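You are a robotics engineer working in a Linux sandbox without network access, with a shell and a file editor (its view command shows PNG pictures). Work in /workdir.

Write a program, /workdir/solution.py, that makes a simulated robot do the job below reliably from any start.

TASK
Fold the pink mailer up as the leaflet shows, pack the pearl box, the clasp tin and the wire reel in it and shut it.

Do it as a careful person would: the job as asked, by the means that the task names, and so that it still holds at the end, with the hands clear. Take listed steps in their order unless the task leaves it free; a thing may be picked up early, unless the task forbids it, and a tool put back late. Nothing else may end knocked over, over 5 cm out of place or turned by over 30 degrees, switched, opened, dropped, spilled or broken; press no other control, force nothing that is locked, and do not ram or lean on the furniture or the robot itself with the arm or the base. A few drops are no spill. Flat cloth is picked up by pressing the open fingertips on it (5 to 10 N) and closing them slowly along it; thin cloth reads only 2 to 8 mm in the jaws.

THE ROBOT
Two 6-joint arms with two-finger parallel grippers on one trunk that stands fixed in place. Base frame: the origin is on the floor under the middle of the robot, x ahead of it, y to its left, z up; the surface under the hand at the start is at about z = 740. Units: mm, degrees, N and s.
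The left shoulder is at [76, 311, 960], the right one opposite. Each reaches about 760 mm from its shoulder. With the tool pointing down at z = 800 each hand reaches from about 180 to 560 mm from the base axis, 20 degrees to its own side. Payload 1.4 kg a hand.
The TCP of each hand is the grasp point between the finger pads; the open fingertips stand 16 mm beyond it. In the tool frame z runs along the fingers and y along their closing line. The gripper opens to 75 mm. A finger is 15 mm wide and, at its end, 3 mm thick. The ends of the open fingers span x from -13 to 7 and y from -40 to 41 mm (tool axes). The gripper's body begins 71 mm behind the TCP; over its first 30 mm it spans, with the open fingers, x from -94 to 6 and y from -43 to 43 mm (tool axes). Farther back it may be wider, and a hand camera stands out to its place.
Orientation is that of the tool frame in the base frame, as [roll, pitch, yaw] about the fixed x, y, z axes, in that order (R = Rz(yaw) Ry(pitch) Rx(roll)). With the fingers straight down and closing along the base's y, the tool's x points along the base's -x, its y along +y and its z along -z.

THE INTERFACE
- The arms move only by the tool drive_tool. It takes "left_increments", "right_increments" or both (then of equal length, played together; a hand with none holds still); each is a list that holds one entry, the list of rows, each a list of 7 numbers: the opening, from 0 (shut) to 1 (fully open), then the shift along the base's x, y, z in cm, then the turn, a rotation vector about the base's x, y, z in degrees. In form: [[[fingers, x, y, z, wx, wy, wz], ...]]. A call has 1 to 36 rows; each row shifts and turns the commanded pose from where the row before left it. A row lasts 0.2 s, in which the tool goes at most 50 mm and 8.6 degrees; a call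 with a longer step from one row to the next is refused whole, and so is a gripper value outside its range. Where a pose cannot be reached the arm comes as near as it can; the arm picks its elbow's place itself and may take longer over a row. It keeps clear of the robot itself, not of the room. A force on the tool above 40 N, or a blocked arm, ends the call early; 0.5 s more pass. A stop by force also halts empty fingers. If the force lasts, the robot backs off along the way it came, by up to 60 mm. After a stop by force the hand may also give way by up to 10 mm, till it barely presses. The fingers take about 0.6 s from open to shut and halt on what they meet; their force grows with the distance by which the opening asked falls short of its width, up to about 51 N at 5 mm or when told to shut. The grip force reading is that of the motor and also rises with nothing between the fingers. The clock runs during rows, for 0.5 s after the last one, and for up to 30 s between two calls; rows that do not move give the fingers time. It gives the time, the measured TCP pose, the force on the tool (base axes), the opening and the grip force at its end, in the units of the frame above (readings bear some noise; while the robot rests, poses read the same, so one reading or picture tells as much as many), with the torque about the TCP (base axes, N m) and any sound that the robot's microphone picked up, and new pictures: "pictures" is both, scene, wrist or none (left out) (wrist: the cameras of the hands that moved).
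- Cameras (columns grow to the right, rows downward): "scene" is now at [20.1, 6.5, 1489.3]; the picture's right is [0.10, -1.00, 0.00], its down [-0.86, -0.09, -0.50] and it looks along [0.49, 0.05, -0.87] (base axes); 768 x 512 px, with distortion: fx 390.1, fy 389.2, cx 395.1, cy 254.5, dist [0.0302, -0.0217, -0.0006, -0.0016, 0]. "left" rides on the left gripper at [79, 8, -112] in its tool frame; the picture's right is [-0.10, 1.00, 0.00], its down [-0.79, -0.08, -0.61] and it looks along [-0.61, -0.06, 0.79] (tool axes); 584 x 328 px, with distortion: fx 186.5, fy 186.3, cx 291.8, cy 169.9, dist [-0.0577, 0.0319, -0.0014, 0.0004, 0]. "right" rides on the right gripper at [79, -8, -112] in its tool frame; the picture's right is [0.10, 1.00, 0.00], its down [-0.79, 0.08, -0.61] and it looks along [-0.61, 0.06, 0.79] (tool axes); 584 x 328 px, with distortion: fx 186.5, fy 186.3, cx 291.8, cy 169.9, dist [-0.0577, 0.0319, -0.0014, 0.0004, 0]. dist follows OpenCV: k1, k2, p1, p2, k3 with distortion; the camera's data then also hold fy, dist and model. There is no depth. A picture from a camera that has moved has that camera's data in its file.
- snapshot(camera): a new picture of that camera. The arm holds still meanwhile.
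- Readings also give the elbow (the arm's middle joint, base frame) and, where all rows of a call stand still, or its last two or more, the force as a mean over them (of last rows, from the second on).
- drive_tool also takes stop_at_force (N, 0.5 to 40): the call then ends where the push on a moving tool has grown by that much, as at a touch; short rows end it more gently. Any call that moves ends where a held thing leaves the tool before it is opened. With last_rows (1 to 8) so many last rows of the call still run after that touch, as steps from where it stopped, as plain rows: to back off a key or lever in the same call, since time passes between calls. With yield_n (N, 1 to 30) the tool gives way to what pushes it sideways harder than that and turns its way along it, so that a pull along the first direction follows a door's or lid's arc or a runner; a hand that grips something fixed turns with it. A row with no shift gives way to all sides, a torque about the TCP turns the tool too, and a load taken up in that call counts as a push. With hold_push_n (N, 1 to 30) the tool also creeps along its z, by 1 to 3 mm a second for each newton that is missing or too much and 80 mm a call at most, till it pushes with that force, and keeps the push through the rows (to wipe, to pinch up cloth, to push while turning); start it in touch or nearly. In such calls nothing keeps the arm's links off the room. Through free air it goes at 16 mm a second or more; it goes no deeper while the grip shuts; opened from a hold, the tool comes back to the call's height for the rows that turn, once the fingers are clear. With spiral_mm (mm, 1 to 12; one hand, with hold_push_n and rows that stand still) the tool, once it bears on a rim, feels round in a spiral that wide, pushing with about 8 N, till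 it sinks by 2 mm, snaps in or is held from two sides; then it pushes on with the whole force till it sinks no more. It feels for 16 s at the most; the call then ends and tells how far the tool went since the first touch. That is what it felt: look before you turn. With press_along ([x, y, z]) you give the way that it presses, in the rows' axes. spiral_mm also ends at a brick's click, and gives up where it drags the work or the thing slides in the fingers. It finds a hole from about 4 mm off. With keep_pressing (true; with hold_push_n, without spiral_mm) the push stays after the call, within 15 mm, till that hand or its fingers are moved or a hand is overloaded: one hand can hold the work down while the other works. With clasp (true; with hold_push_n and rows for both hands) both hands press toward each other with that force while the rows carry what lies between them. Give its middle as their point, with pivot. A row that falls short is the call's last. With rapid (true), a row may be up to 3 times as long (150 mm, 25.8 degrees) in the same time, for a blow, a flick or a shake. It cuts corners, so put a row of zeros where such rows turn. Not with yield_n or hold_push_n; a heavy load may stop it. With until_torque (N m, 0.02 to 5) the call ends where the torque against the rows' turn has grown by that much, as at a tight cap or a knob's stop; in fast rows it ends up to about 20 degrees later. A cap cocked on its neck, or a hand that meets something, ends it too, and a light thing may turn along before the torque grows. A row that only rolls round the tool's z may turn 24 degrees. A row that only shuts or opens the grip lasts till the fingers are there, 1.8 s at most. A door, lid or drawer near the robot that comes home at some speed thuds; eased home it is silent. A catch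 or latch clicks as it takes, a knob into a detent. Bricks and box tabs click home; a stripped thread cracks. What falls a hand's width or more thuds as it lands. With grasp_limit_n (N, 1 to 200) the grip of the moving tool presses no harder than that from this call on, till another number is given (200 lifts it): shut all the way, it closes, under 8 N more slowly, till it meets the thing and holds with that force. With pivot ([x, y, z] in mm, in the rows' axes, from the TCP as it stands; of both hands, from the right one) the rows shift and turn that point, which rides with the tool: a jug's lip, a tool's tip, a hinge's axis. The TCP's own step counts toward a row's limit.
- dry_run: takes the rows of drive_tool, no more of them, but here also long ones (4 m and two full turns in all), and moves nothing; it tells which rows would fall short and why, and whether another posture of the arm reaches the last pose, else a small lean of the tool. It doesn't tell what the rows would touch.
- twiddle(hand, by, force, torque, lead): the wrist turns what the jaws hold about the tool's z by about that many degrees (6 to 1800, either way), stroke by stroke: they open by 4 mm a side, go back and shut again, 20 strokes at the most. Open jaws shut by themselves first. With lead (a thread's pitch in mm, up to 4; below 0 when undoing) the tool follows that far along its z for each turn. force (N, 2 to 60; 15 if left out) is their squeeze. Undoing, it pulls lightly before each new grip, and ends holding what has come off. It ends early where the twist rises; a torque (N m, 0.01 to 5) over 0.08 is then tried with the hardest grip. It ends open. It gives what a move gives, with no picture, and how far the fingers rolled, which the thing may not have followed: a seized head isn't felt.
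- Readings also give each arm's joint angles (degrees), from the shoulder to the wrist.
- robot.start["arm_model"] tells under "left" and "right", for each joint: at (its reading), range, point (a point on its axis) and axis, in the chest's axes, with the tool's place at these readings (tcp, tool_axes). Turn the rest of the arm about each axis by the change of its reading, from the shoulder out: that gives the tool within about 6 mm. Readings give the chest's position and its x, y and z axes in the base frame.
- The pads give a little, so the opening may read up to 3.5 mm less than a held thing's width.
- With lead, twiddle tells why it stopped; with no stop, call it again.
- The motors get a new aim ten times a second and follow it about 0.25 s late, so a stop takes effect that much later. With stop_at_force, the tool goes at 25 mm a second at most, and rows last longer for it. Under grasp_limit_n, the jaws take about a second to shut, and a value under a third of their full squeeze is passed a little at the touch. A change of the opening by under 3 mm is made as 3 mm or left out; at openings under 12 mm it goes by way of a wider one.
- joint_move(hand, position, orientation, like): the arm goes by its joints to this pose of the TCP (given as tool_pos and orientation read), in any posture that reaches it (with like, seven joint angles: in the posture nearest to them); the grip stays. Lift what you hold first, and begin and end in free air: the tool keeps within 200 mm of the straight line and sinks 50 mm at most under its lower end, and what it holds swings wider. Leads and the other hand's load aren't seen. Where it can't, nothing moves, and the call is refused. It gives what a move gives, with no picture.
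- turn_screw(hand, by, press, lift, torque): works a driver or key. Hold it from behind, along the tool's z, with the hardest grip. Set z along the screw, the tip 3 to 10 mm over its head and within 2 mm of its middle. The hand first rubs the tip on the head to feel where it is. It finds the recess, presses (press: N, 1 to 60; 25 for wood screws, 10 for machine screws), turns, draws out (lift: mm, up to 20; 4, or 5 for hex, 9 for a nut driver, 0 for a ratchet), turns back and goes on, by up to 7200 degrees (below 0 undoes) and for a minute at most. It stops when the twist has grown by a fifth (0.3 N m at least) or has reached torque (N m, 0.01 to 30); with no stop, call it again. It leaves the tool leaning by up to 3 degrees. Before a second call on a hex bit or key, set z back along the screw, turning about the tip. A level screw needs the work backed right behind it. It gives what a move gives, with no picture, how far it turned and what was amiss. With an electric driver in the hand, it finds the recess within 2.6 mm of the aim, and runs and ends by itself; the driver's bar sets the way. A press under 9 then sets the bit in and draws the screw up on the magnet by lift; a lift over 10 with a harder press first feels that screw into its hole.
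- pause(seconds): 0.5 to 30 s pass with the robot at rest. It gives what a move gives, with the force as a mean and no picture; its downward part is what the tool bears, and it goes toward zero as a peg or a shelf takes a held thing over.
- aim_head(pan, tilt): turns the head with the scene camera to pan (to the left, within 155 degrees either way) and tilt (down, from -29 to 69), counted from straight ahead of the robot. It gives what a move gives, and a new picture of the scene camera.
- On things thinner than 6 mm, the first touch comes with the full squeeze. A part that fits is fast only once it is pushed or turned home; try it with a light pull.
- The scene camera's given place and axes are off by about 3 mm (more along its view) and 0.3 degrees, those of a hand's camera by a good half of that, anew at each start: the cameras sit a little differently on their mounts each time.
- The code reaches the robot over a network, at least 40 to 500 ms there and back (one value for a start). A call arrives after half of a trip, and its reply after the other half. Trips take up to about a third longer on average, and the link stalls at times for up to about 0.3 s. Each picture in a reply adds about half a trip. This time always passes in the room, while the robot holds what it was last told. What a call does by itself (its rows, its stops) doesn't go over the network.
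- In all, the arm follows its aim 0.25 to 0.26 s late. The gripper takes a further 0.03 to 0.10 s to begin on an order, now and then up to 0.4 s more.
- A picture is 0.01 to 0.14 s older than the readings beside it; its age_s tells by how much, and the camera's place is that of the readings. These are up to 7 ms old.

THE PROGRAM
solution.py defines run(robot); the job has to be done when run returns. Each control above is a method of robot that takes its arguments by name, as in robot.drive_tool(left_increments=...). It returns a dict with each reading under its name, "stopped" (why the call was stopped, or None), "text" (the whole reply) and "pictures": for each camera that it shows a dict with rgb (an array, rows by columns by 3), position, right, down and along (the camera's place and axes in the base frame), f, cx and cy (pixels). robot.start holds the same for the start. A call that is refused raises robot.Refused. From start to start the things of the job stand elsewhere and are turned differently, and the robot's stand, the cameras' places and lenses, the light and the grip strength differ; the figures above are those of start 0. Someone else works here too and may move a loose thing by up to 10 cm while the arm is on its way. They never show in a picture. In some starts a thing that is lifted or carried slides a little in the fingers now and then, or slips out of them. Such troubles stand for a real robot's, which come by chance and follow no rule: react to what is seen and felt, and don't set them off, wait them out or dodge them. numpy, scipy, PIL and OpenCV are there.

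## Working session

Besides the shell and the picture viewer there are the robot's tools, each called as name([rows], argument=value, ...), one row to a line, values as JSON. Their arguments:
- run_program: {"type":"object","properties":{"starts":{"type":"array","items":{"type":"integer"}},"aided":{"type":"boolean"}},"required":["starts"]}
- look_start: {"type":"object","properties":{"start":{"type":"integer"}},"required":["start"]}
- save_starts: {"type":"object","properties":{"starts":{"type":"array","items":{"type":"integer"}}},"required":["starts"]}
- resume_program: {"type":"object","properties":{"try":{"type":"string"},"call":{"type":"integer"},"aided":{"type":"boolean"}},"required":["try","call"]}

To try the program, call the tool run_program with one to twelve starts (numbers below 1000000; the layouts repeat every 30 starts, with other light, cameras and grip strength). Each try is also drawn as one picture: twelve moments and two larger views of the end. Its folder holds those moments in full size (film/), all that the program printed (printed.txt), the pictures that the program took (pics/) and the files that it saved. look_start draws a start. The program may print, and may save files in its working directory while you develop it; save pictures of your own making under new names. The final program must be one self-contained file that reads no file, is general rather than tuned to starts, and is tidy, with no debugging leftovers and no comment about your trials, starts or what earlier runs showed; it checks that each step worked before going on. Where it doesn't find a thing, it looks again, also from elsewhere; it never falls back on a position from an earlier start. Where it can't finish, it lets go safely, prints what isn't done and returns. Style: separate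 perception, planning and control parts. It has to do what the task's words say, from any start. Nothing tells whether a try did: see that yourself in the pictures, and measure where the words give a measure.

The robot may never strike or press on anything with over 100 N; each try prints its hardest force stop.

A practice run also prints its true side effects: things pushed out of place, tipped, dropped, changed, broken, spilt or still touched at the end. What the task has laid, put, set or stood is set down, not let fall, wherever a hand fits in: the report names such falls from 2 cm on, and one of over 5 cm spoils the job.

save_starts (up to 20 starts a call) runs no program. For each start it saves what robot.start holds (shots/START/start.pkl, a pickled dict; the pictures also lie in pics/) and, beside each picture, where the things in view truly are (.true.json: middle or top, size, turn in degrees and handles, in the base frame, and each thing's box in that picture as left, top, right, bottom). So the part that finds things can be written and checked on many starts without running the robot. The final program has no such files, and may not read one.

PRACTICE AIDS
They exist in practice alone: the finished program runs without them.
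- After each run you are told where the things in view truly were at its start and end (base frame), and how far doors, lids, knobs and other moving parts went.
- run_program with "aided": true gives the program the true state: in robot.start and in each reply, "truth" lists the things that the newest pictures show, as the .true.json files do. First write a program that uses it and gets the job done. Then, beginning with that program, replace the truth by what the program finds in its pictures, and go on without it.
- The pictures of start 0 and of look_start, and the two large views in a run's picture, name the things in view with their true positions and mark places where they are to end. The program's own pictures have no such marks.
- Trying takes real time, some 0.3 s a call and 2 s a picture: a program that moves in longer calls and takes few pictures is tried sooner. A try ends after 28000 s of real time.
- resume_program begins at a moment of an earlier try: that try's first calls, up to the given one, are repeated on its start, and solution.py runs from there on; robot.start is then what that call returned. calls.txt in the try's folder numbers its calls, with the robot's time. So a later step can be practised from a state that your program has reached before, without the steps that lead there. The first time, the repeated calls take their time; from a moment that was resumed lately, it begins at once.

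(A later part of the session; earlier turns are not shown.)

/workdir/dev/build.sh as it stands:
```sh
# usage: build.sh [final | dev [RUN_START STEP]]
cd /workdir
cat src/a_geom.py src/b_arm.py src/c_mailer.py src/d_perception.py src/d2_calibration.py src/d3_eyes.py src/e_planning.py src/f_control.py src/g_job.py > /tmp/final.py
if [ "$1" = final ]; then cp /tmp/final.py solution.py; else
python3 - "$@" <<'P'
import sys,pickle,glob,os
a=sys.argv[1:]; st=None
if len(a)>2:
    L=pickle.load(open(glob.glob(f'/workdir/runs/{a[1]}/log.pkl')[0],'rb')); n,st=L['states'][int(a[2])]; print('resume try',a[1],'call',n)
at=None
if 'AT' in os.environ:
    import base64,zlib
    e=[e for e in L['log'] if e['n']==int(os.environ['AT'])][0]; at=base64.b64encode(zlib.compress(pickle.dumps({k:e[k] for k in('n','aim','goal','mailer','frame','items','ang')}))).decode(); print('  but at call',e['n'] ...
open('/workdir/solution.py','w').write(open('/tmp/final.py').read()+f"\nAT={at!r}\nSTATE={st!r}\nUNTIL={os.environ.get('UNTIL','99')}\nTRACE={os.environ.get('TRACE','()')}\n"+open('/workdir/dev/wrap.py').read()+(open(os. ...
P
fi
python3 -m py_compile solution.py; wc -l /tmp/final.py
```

```bash
cd /workdir && cat src/d_perception.py src/d2_calibration.py src/d3_eyes.py
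```

```text
# ======================================================================================
# Perception
# ======================================================================================

class Picture:
    """An undistorted picture as maps of colour, with its camera and the pixels that are clear."""

    def __init__(self, shot):
        self.lens = np.array([[shot["f"], 0, shot["cx"]], [0, shot["fy"], shot["cy"]], [0, 0, 1]])
        axes = Rotation.from_matrix(np.column_stack([shot["right"], shot["down"], shot["along"]]))
        self.camera = Pose(vec(*shot["position"]), axes.as_matrix())
        rgb = np.asarray(shot["rgb"], np.float32)
        size = [-(-n // 16) * 16 for n in rgb.shape[1::-1]]
        maps = cv2.initUndistortRectifyMap(self.lens, vec(*shot["dist"]), None, self.lens, size, cv2.CV_32FC1)
        inside = cv2.remap(np.ones(rgb.shape[:2], np.uint8), *maps, cv2.INTER_NEAREST)
        self.clear = cv2.erode(inside, np.ones((5, 5), np.uint8))
        rgb = cv2.GaussianBlur(cv2.remap(rgb, *maps, cv2.INTER_LINEAR), (0, 0), 0.6)
        red, green, blue = np.log(rgb + 8).transpose(2, 0, 1)
        self.light, self.warmth = (red + green + blue) / 3, red - blue
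        magenta = red + blue - 2 * green
        card = cv2.erode((abs(magenta - 0.4) < 0.17).astype(np.uint8), np.ones((5, 5), np.uint8)) > 0
        level = np.median(magenta[card]) if card.sum() > 300 else 0.38
        self.pink = np.clip((magenta - level + 0.26) / 0.2, 0, 1) * (self.warmth > -0.3)

    def project(self, points, camera=None):
        """Pixels of points; those behind the camera land far outside the picture."""
        local = (camera or self.camera).inverse().apply(points)
        return local[..., :2] / np.maximum(local[..., 2:], 4) * self.lens.diagonal()[:2] + self.lens[:2, 2]

    def at_height(self, pixel, z):
        ray = self.camera.R @ np.linalg.solve(self.lens, vec(*pixel, 1))
        return self.camera.p + ray * (z - self.camera.p[2]) / ray[2]

    def sample(self, values, points):
        return map_coordinates(values, np.moveaxis(self.project(points), -1, 0)[::-1], order=1)

    def hide(self, bodies):
        """Marks the pixels that convex bodies may cover."""
        for points in bodies:
            if self.camera.inverse().apply(points)[:, 2].max() > 15:
                cv2.fillConvexPoly(self.clear, cv2.convexHull(self.project(points).astype(np.int32)), 0)


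class View:
    """A window of a picture in which a drawing of a model is compared with a map of what is seen."""

    def __init__(self, picture, seen, around, margin, coarseness=1):
        pixels, limit = picture.project(around), np.array(seen.shape[::-1])
        self.low = np.clip((pixels.min(0) - margin) // 16 * 16, 0, limit - 16).astype(int)
        high = np.clip((pixels.max(0) + margin) // 16 * 16 + 16, self.low + 16, limit).astype(int)
        window = np.s_[self.low[1]:high[1], self.low[0]:high[0]]
        self.picture, self.coarseness, self.levels = picture, coarseness, {}
        self.seen, self.clear = seen[window].astype(np.float32), picture.clear[window].astype(np.float32)

    def misfit(self, layers, grain):
        """Drawing less picture, at `grain` pixels a cell. A layer is polygons and their value."""
        grain *= self.coarseness
        size = (self.seen.shape[1] // grain, self.seen.shape[0] // grain)
        if grain not in self.levels:
            self.levels[grain] = [cv2.resize(a, size, interpolation=cv2.INTER_AREA)
                                  for a in (self.seen * self.clear, self.clear)]
        seen, clear = self.levels[grain]
        canvas = np.zeros((size[1] * 4, size[0] * 4), np.uint8)
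        for polygons, value in layers:
            corners = ((polygons - self.low + 0.5) * 4 / grain - 0.5) * 16
            cv2.fillPoly(canvas, corners.round().astype(np.int32), 255 * value, cv2.LINE_8, 4)
        drawn = cv2.resize(canvas, size, interpolation=cv2.INTER_AREA) * np.float32(1 / 255)
        return cv2.GaussianBlur(drawn * clear - seen, (0, 0), 1.0).ravel()


def fit(misfit, spread, step, grains):
    """Robust Gauss-Newton from coarse to fine: the best offsets and what the pictures tell of them.

    `step` is the change of each offset that moves the drawing by about a pixel.
    """
    offsets, prior = np.zeros(len(spread)), np.diag(1 / vec(*spread) ** 2)
    for grain in grains:
        steps = 0.7 * grain * vec(*step)
        for _ in range(7):
            error = misfit(offsets, grain)
            slopes = np.array([misfit(offsets + d, grain) - misfit(offsets - d, grain)
                               for d in np.diag(steps)]) / (2 * steps[:, None])
            weighted = slopes * (3 / (1 + (error / 0.35) ** 2))
            information = weighted @ slopes.T
            change = np.linalg.solve(information + prior, -weighted @ error - prior @ offsets)
            offsets = offsets + np.clip(1.2 * change, -3 * steps, 3 * steps)
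            if (abs(change) < 0.15 * steps).all():
                break
    return offsets, information


class MailerDrawing:
    """Draws the mailer as a camera sees it: pink faces, and cut edges that are not pink."""

    ORIGIN = vec(-240, -130)

    def __init__(self):
        self.chart = np.full((430, 480), -1, np.int32)
        for index, panel in enumerate(PANELS.values()):
            cv2.fillPoly(self.chart, [(panel.outline[:, :2] - self.ORIGIN).round().astype(np.int32)], index)
        self.outlines, owners, cuts = [], [], []
        for index, (name, panel) in enumerate(PANELS.items()):
            corners = panel.outline
            points = np.vstack([np.linspace(a, b, int(np.linalg.norm(b - a) / 14) + 1, endpoint=False)
                                for a, b in zip(corners, np.roll(corners, -1, 0))])
            self.outlines.append(np.array([points + EZ * CARD / 2, points - EZ * CARD / 2]))
            joined = [p for n, p in PANELS.items() if p.parent and name in (n, p.parent)]
            for a, b in zip(points, np.roll(points, -1, 0)):
                if not any(abs((vec(a, b) - p.crease) @ p.outward).max() < 0.1 for p in joined):
                    owners.append(index)
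                    cuts.append([a + EZ * CARD / 2, b + EZ * CARD / 2, b - EZ * CARD / 2, a - EZ * CARD / 2])
        self.owners, self.cuts = np.array(owners), np.array(cuts)

    def layers(self, mailer, picture, camera=None):
        poses = [mailer.frame @ pose for pose in mailer.placements().values()]
        camera = camera or picture.camera
        faces = [(face[None], 1) for pose, outline in zip(poses, self.outlines)
                 for face in picture.project(pose.apply(outline), camera)]
        origins, axes = np.array([pose.p for pose in poses]), np.array([pose.R for pose in poses])
        cuts = self.cuts @ axes[self.owners].transpose(0, 2, 1) + origins[self.owners, None]
        outward = np.cross(cuts[:, 1] - cuts[:, 0], cuts[:, 0] - cuts[:, 3])
        outward /= np.linalg.norm(outward, axis=1, keepdims=True)
        middles = cuts.mean(1) + outward
        facing = ((camera.p - middles) * outward).sum(1) > 0
        cuts, middles = cuts[facing], middles[facing]
        starts, eye = (middles - origins[:, None]) @ axes, (camera.p - origins[:, None]) @ axes
        share = starts[..., 2] / (starts[..., 2] - eye[..., 2] + 1e-9)
        hits = starts[..., :2] + share[..., None] * (eye - starts)[..., :2] - self.ORIGIN
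        hits = np.clip(hits, 0, (479, 429)).round().astype(int)
        struck = self.chart[hits[..., 1], hits[..., 0]] == np.arange(len(poses))[:, None]
        hidden = (struck & (share > 0) & (share < 1)).any(0)
        return faces + [(picture.project(cuts[~hidden], camera), 0)]


DRAWING = MailerDrawing()


def mailer_view(picture, mailer, margin=40, coarseness=1):
    return View(picture, picture.pink, mailer.corners(), margin, coarseness)


def mailer_misfit(views, mailer, grain):
    return np.concatenate([view.misfit(DRAWING.layers(mailer, view.picture), grain) for view in views])


def mailer_cost(views, mailer, grain=2):
    return np.log1p((mailer_misfit(views, mailer, grain) / 0.35) ** 2).sum()


def fit_mailer(views, mailer, creases=(), grains=(4, 2, 1)):
    """The mailer moved on the table, and folded at the given creases, to match the pictures."""
    def changed(x):
        moved = Mailer(mailer.frame.turned(EZ * x[2], mailer.frame.p).shifted(vec(x[0], x[1], 0)), mailer.angles)
        return moved.folded({name: mailer.angles[name] + by for name, by in zip(creases, x[3:])})

    levers = [max(PANELS[name].length, {"back wall": 150, "lid": 130}.get(name, 50)) for name in creases]
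    offsets, _ = fit(lambda x, grain: mailer_misfit(views, changed(x), grain),
                     [40, 40, 15] + [10] * len(creases), [2, 2, 0.8] + [150 / r for r in levers], grains)
    return changed(offsets)


def search_mailer(picture, mailer, yaws):
    """Looks for the mailer, folded as given, all over the picture and at all these headings."""
    card = cv2.morphologyEx((picture.pink > 0.5) * picture.clear, cv2.MORPH_OPEN, np.ones((3, 3), np.uint8))
    count, _, stats, middles = cv2.connectedComponentsWithStats(card)
    if count < 2 or stats[1:, cv2.CC_STAT_AREA].max() < 1500:
        return None
    corners = mailer.placed(Pose(np.zeros(3))).corners()
    middle = (corners.min(0) + corners.max(0)) / 2
    spot = picture.at_height(middles[1 + stats[1:, cv2.CC_STAT_AREA].argmax()], TABLE_Z + middle[2])
    views = [View(picture, picture.pink, spot[None], 180)]
    guesses = [mailer.placed(on_table(*(spot - turn(EZ * yaw) @ middle)[:2], yaw)) for yaw in yaws]
    guesses = [fit_mailer(views, guess, grains=(8, 4)) for guess in guesses]
    return fit_mailer(views, min(guesses, key=lambda guess: mailer_cost(views, guess)), grains=(2, 1))


def mismatch(view, mailer):
    """Share of the mailer's area in the picture that the model fails to explain."""
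    wrong = abs(view.misfit(DRAWING.layers(mailer, view.picture), 2)) > 0.6
    return 4 * wrong.sum() / max((view.seen * view.clear).sum(), 500)


def locate_mailer(picture, guesses, creases=()):
    """The guess that fits the picture best, sought farther afield if none fits well where it is."""
    views = [View(picture, picture.pink, np.vstack([guess.corners() for guess in guesses]), 100)]
    best = min((fit_mailer(views, guess, creases, (4, 2)) for guess in guesses), key=lambda m: mailer_cost(views, m))
    if mismatch(views[0], best) > 0.25:
        elsewhere = search_mailer(picture, best, yaw_of(guesses[0].frame) + np.arange(-60, 61, 30))
        if elsewhere and mailer_cost(views, elsewhere) < 0.8 * mailer_cost(views, best):
            return elsewhere
    return best


def measure_creases(views, located, guesses, creases):
    """The located mailer with these creases at the angles that the pictures show."""
    def cost(name, angle):
        doubt = min(30, *(((angle - guess.angles[name]) / 12) ** 2 for guess in guesses))
        return mailer_cost(views, mailer.folded({name: angle})) + doubt

    mailer = min([located] + [guess.placed(located.frame) for guess in guesses], key=lambda m: mailer_cost(views, m))
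    for name in creases * (2 if len(creases) > 1 else 1):
        angles = np.r_[mailer.angles[name], (-44 if "ear" in name else -16):125:7]
        mailer = mailer.folded({name: min(angles, key=lambda angle: cost(name, angle))})
    return fit_mailer(views, mailer, creases, (2, 1))


def has_moved(picture, mailer):
    views = [mailer_view(picture, mailer)]
    seen = fit_mailer(views, mailer, grains=(8, 4, 2))
    return (apart(seen.frame, mailer.frame) > 8
            and mailer_cost(views, seen) < 0.8 * mailer_cost(views, mailer) - 30)


@dataclass
class Table:
    """The free part of the table: from its front edge to the foot of the leaflet, and between its ends."""
    edge: float
    leaflet: float
    right: float
    left: float

    def room(self, point):
        """How far inside the free part a point is."""
        return min(point[0] - self.edge, self.leaflet - point[0], point[1] - self.right, self.left - point[1])


def table_grid(xs, ys):
    return np.stack(np.meshgrid(xs, ys, [TABLE_Z], indexing="ij"), -1)[:, :, 0]


def wood_colour(picture):
    """Warmth and lightness of the table top."""
    grid = table_grid(np.arange(360, 680, 8.0), np.arange(-560, 560, 8.0))
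    warmth, light, pink, clear = (picture.sample(values, grid) for values in
                                  (picture.warmth, picture.light, picture.pink, picture.clear))
    bare = (clear > 0) & (pink < 0.2) & (warmth > 0.25)
    return (np.median(warmth[bare]), np.median(light[bare])) if bare.sum() > 30 else (0.65, 4.3)


def table_colours(picture, xs, ys):
    """The warmth of a grid on the table, and where the table is not covered."""
    warmth, pink, clear = (picture.sample(values, table_grid(xs, ys))
                           for values in (picture.warmth, picture.pink, picture.clear))
    return warmth, (clear > 0) & (pink < 0.2)


def edge_along(places, warmth, known, default):
    """Of places that lead onto the table, the one where the colour most sharply turns to that of wood."""
    sharpness = (np.clip(warmth[4:] - warmth[:-4] - 0.1, 0, 0.3) * known[4:] * known[:-4]).sum(1)
    return places[2 + sharpness.argmax()] if sharpness.max() > 9 else default


def find_table(picture):
    """The edges show as steps in colour, unless the robot hides them; the leaflet, as a white stretch."""
    xs, ys = np.arange(180, 960, 2.0), np.arange(-540, 541, 4.0)
    warmth, known = table_colours(picture, xs, ys)
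    edge = edge_along(xs, warmth[xs < 450], known[xs < 450], xs[5])
    paper = ((warmth < wood_colour(picture)[0] - 0.3) & known).sum(1) * 4
    behind = (paper > 250) & (xs > edge + 380)
    leaflet = xs[behind.argmax()] if behind.any() else xs[-1]
    ends = [edge_along(inward, *(grid.T for grid in table_colours(picture, np.arange(edge, leaflet, 2.0), inward)),
                       inward[5]) for inward in (np.arange(-790, -400, 2.0), np.arange(790, 400, -2.0))]
    return Table(edge, leaflet, *ends)


def foreign_maps(picture, wood, wood_light):
    """Maps of what is colder in colour than the table; for some, much colder, since glare pales the wood.

    The last two keep a blue or a black thing at the table's edge apart from the pale room behind it.
    """
    def colder(by):
        return np.clip((wood - by - picture.warmth) / 0.28, 0, 1) * (1 - picture.pink)

    black = colder(0.35) * np.clip((wood_light + 0.1 - picture.light) / 0.3, 0, 1)
    return [colder(0.2), colder(0.35), colder(0.5)] + [
        np.maximum(strict, binary_fill_holes(strict > 0.5)) for strict in (colder(1.1), black)]


def foreign_blobs(picture, wood, wood_light):
    for foreign in foreign_maps(picture, wood, wood_light):
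        foreign = cv2.GaussianBlur(foreign, (0, 0), 0.7)
        solid = cv2.morphologyEx((foreign > 0.5) * picture.clear, cv2.MORPH_OPEN, np.ones((5, 5), np.uint8))
        count, labels, _, middles = cv2.connectedComponentsWithStats(solid)
        for label in range(1, count):
            yield foreign, labels == label, picture.at_height(middles[label], TABLE_Z + ITEM_HEIGHT / 2)


def item_name(warmth, light):
    """Which item has these colours, as compared with the wood: blue, pale, or black with a white label."""
    if np.percentile(warmth, 30) < -1.1:
        return "clasp tin"
    if np.percentile(light, 30) > -0.1:
        return "pearl box"
    return "wire reel" if light.max() > np.percentile(light, 30) + 0.6 else None


def find_items(picture, items, table):
    """Poses of those items that the picture shows whole, told apart by colour and size."""
    wood, wood_light = wood_colour(picture)
    best = {}
    for foreign, blob, spot in foreign_blobs(picture, wood, wood_light):
        if table.room(spot) < -6 or picture.camera.inverse().apply(spot)[2] < 0:
            continue
        name = item_name(picture.warmth[blob] - wood, picture.light[blob] - wood_light)
        for item in (i for i in items if i.name == name):
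            pose, error = fit_item(picture, foreign, item, spot, blob.sum())
            if error < best.get(name, (None, 0.3))[1]:
                best[name] = pose, error
    return {name: pose for name, (pose, _) in best.items()}


def fit_item(picture, foreign, item, spot, area):
    """Lays the item's outline over a blob: its pose, and the share of its area that does not match."""
    def outline(x):
        pose = on_table(spot[0] + x[0], spot[1] + x[1], x[2])
        return cv2.convexHull(picture.project(item.corners(pose)).astype(np.float32))[:, 0]

    def misfit(x, grain):
        return view.misfit([(outline(x)[None], 1)], grain)

    expected = cv2.contourArea(outline(np.zeros(3)))
    if not 0.55 < area / expected < 1.7:
        return None, np.inf
    view = View(picture, foreign, item.corners(on_table(*spot[:2], 0)), 0.3 * np.sqrt(expected))
    yaw = 0 if item.round else min(range(0, 180, 15), key=lambda a: (misfit(vec(0, 0, a), 1) ** 2).sum())
    scale = np.linalg.norm(spot - picture.camera.p) / picture.lens[0, 0]
    offsets, _ = fit(lambda x, grain: misfit(x + EZ * yaw, grain), (15, 15, 15), (scale, scale, 2 * scale), (2, 1))
    best = offsets + EZ * yaw
    near = np.zeros(view.seen.shape, np.uint8)
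    cv2.fillConvexPoly(near, (1.25 * outline(best) - 0.25 * outline(best).mean(0) - view.low).astype(np.int32), 1)
    wrong = (abs(misfit(best, 1)) > 0.5) | (view.clear.ravel() == 0)
    return on_table(spot[0] + best[0], spot[1] + best[1], best[2]), (wrong * near.ravel()).sum() / expected


@dataclass
class Sighting:
    """A camera's pose against the flat blank, as one picture shows it."""
    side: str        # None for the scene camera
    q: np.ndarray
    mount: Pose
    picture: Picture
    placing: int     # which of the blank's places it shows
    pose: Pose = None
    weight: np.ndarray = None


def nudged(pose, offsets):
    return pose @ Pose(offsets[:3], turn(offsets[3:]))


class Calibration:
    """Finds the errors of both arms and of the scene camera from pictures of the flat blank."""

    SCENE_SPREAD = vec(3, 3, 5, 0.3, 0.3, 0.3)
    SCATTER = vec(0.9, 0.9, 0.9, 0.3, 0.3, 0.3)    # of a hand camera about its arm's model

    def __init__(self, models):
        self.models, self.scene_errors = models, np.zeros(6)
        self.placings, self.sightings = [], []

    def camera(self, sighting, errors=None):
        if sighting.side is None:
            return nudged(sighting.mount, self.scene_errors if errors is None else errors[None])
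        return self.models[sighting.side].camera(sighting.q, sighting.mount, errors and errors[sighting.side])

    def measure(self, sighting, spread, grains):
        """Moves the camera till the blank, drawn where it is believed to lie, matches the picture."""
        blank, picture = Mailer(self.placings[sighting.placing]), sighting.picture
        camera = picture.camera = self.camera(sighting)
        view = mailer_view(picture, blank, 16 + 8 * grains[0])
        reach = np.linalg.norm(blank.corners() - camera.p, axis=1).mean() / picture.lens[0, 0]
        step = vec(0.7 * reach, 0.7 * reach, 1.5 * reach, *vec(45, 45, 110) / picture.lens[0, 0])
        offsets, information = fit(
            lambda x, grain: view.misfit(DRAWING.layers(blank, picture, nudged(camera, x)), grain),
            spread, step, grains)
        picture.camera = nudged(camera, offsets)
        sighting.pose = blank.frame.inverse() @ picture.camera
        doubt = np.linalg.inv(information * (0.5 if sighting.side else 0.2) + np.eye(6) * 1e-4)
        doubt += np.diag(self.SCATTER ** 2) * bool(sighting.side)
        sighting.weight = np.linalg.inv(np.linalg.cholesky(doubt)) * (mismatch(view, blank) < 0.2)

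    def adjust(self):
        """Solves for the errors and the blank's places that explain all sightings together."""
        def unpack(x):
            errors = {LEFT: x[:16], RIGHT: x[16:32], None: x[32:38]}
            return errors, [on_table(*place) for place in x[38:].reshape(-1, 3)]

        def residuals(x):
            errors, placings = unpack(x)
            misses = []
            for s in self.sightings:
                miss = (placings[s.placing] @ s.pose).inverse() @ self.camera(s, errors)
                misses.append(s.weight @ np.r_[miss.p, turn_vector(miss.R)])
            misses = np.array(misses)
            misses /= (1 + (misses ** 2).sum(1, keepdims=True) / 15) ** 0.35
            return np.r_[misses.ravel(), x[:38] / spread]

        spread = np.r_[ArmModel.ERROR_SPREAD, ArmModel.ERROR_SPREAD, self.SCENE_SPREAD]
        start = np.r_[self.models[LEFT].errors, self.models[RIGHT].errors, self.scene_errors,
                      np.ravel([(*frame.p[:2], yaw_of(frame)) for frame in self.placings])]
        result = least_squares(residuals, start, x_scale="jac", ftol=1e-4, max_nfev=12)
        errors, self.placings = unpack(result.x)
        self.scene_errors = errors[None]
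        for side in SIDES:
            self.models[side].errors = errors[side]

    def learn(self, sightings):
        """Takes in new sightings, first roughly and then finely."""
        known = bool(self.sightings)
        self.sightings += sightings
        for rough in (not known, False):
            for s in sightings:
                spread = [12] * 3 + [4] * 3 if rough else [4] * 3 + [1.2] * 3
                self.measure(s, spread if s.side else 2 * self.SCENE_SPREAD,
                             (16, 8, 4, 2) if rough and s.side else (4, 2, 1))
            self.adjust()



class Eyes:
    """Takes the pictures, and keeps what they have shown of the table, the mailer and the items."""

    SCENE, TILT = "scene", 55

    def __init__(self, robot, hands):
        self.robot, self.hands = robot, hands
        self.calibration = Calibration({side: hand.model for side, hand in hands.items()})
        self.table = self.mailer = self.backdrop = None
        self.items = things_to_pack()

    def turn_head(self, pan=0):
        self.robot.aim_head(pan=pan, tilt=self.TILT)

    def sight(self, camera, reply=None):
        """A picture, placed as the calibration has it, with the robot's own parts masked."""
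        picture = Picture((reply or self.robot.snapshot(camera=camera))["pictures"][camera])
        placing = len(self.calibration.placings)
        if camera == self.SCENE:
            sighting = Sighting(None, None, picture.camera, picture, placing)
            picture.hide([TRUNK])
        else:
            hand = self.hands[camera]
            sighting = Sighting(camera, hand.q, hand.tcp.inverse() @ picture.camera, picture, placing)
        picture.camera = self.calibration.camera(sighting)
        for side, hand in self.hands.items():
            picture.hide(hand.model.bodies(hand.q, hand.gap, 3)[:3] if side == camera
                         else hand.model.bodies(hand.q, hand.gap, 8))
        return sighting

    def mailer_sight(self, camera, reply=None):
        """As sight, with the items and the leaflet's pink drawings masked as well."""
        sighting = self.sight(camera, reply)
        sighting.picture.hide([padded(item.corners(), 4) for item in self.items if item.pose])
        if camera == self.SCENE:
            sighting.picture.clear[self.backdrop] = 0
        return sighting

    def survey(self):
        """Finds the table and the flat blank; says whether the blank is in view."""
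        picture = self.sight(self.SCENE).picture
        self.table = find_table(picture)
        foot = picture.project(vec(self.table.leaflet + 5, 0, TABLE_Z))[1]
        pink = cv2.dilate((picture.pink > 0.3).astype(np.uint8), np.ones((5, 5), np.uint8)) > 0
        self.backdrop = pink & (np.arange(len(pink)) < foot)[:, None]
        picture.clear[self.backdrop] = 0
        self.mailer = search_mailer(picture, Mailer(None), range(0, 360, 30))
        return self.mailer is not None and mismatch(mailer_view(picture, self.mailer), self.mailer) < 0.2

    def calibrate(self, sightings):
        """Learns from sightings of the blank where it now lies."""
        self.calibration.placings.append(self.mailer.frame)
        self.calibration.learn(sightings)
        self.mailer = self.mailer.placed(self.calibration.placings[-1])

    def look(self, expected=None, cameras=()):
        """Finds the mailer again, and measures the creases for which new angles are expected."""
        scene, creases = self.mailer_sight(self.SCENE).picture, list(expected or ())
        guesses = [self.mailer.folded(expected), self.mailer] if expected else [self.mailer]
        mailer = locate_mailer(scene, guesses, creases)
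        views = [mailer_view(scene, mailer)]
        if creases:
            close = [mailer_view(self.mailer_sight(side).picture, mailer, 100, 2) for side in cameras]
            mailer = measure_creases(views + close, mailer, guesses, creases)
        self.mailer = fit_mailer(views, mailer, grains=(2, 1))

    def mailer_has_moved(self):
        return has_moved(self.mailer_sight(self.SCENE).picture, self.mailer)

    def spot(self, camera, items):
        """Notes where a new picture shows the items; gives back those that it does not show."""
        poses, unseen = find_items(self.sight(camera).picture, items, self.table), []
        for item in items:
            taken = [other.pose.p for other in self.items if other.pose and other is not item]
            if item.name in poses and all(np.linalg.norm(poses[item.name].p - place) > 30 for place in taken):
                item.pose = poses[item.name]
            else:
                unseen.append(item)
        return unseen
```

```bash
cd /workdir && sh dev/build.sh final && cp -r src src_v154 && md5sum solution.py
```

```text
2397 /tmp/final.py
1907c75dce5b746e4bd90f2e73f21ca7  solution.py
```

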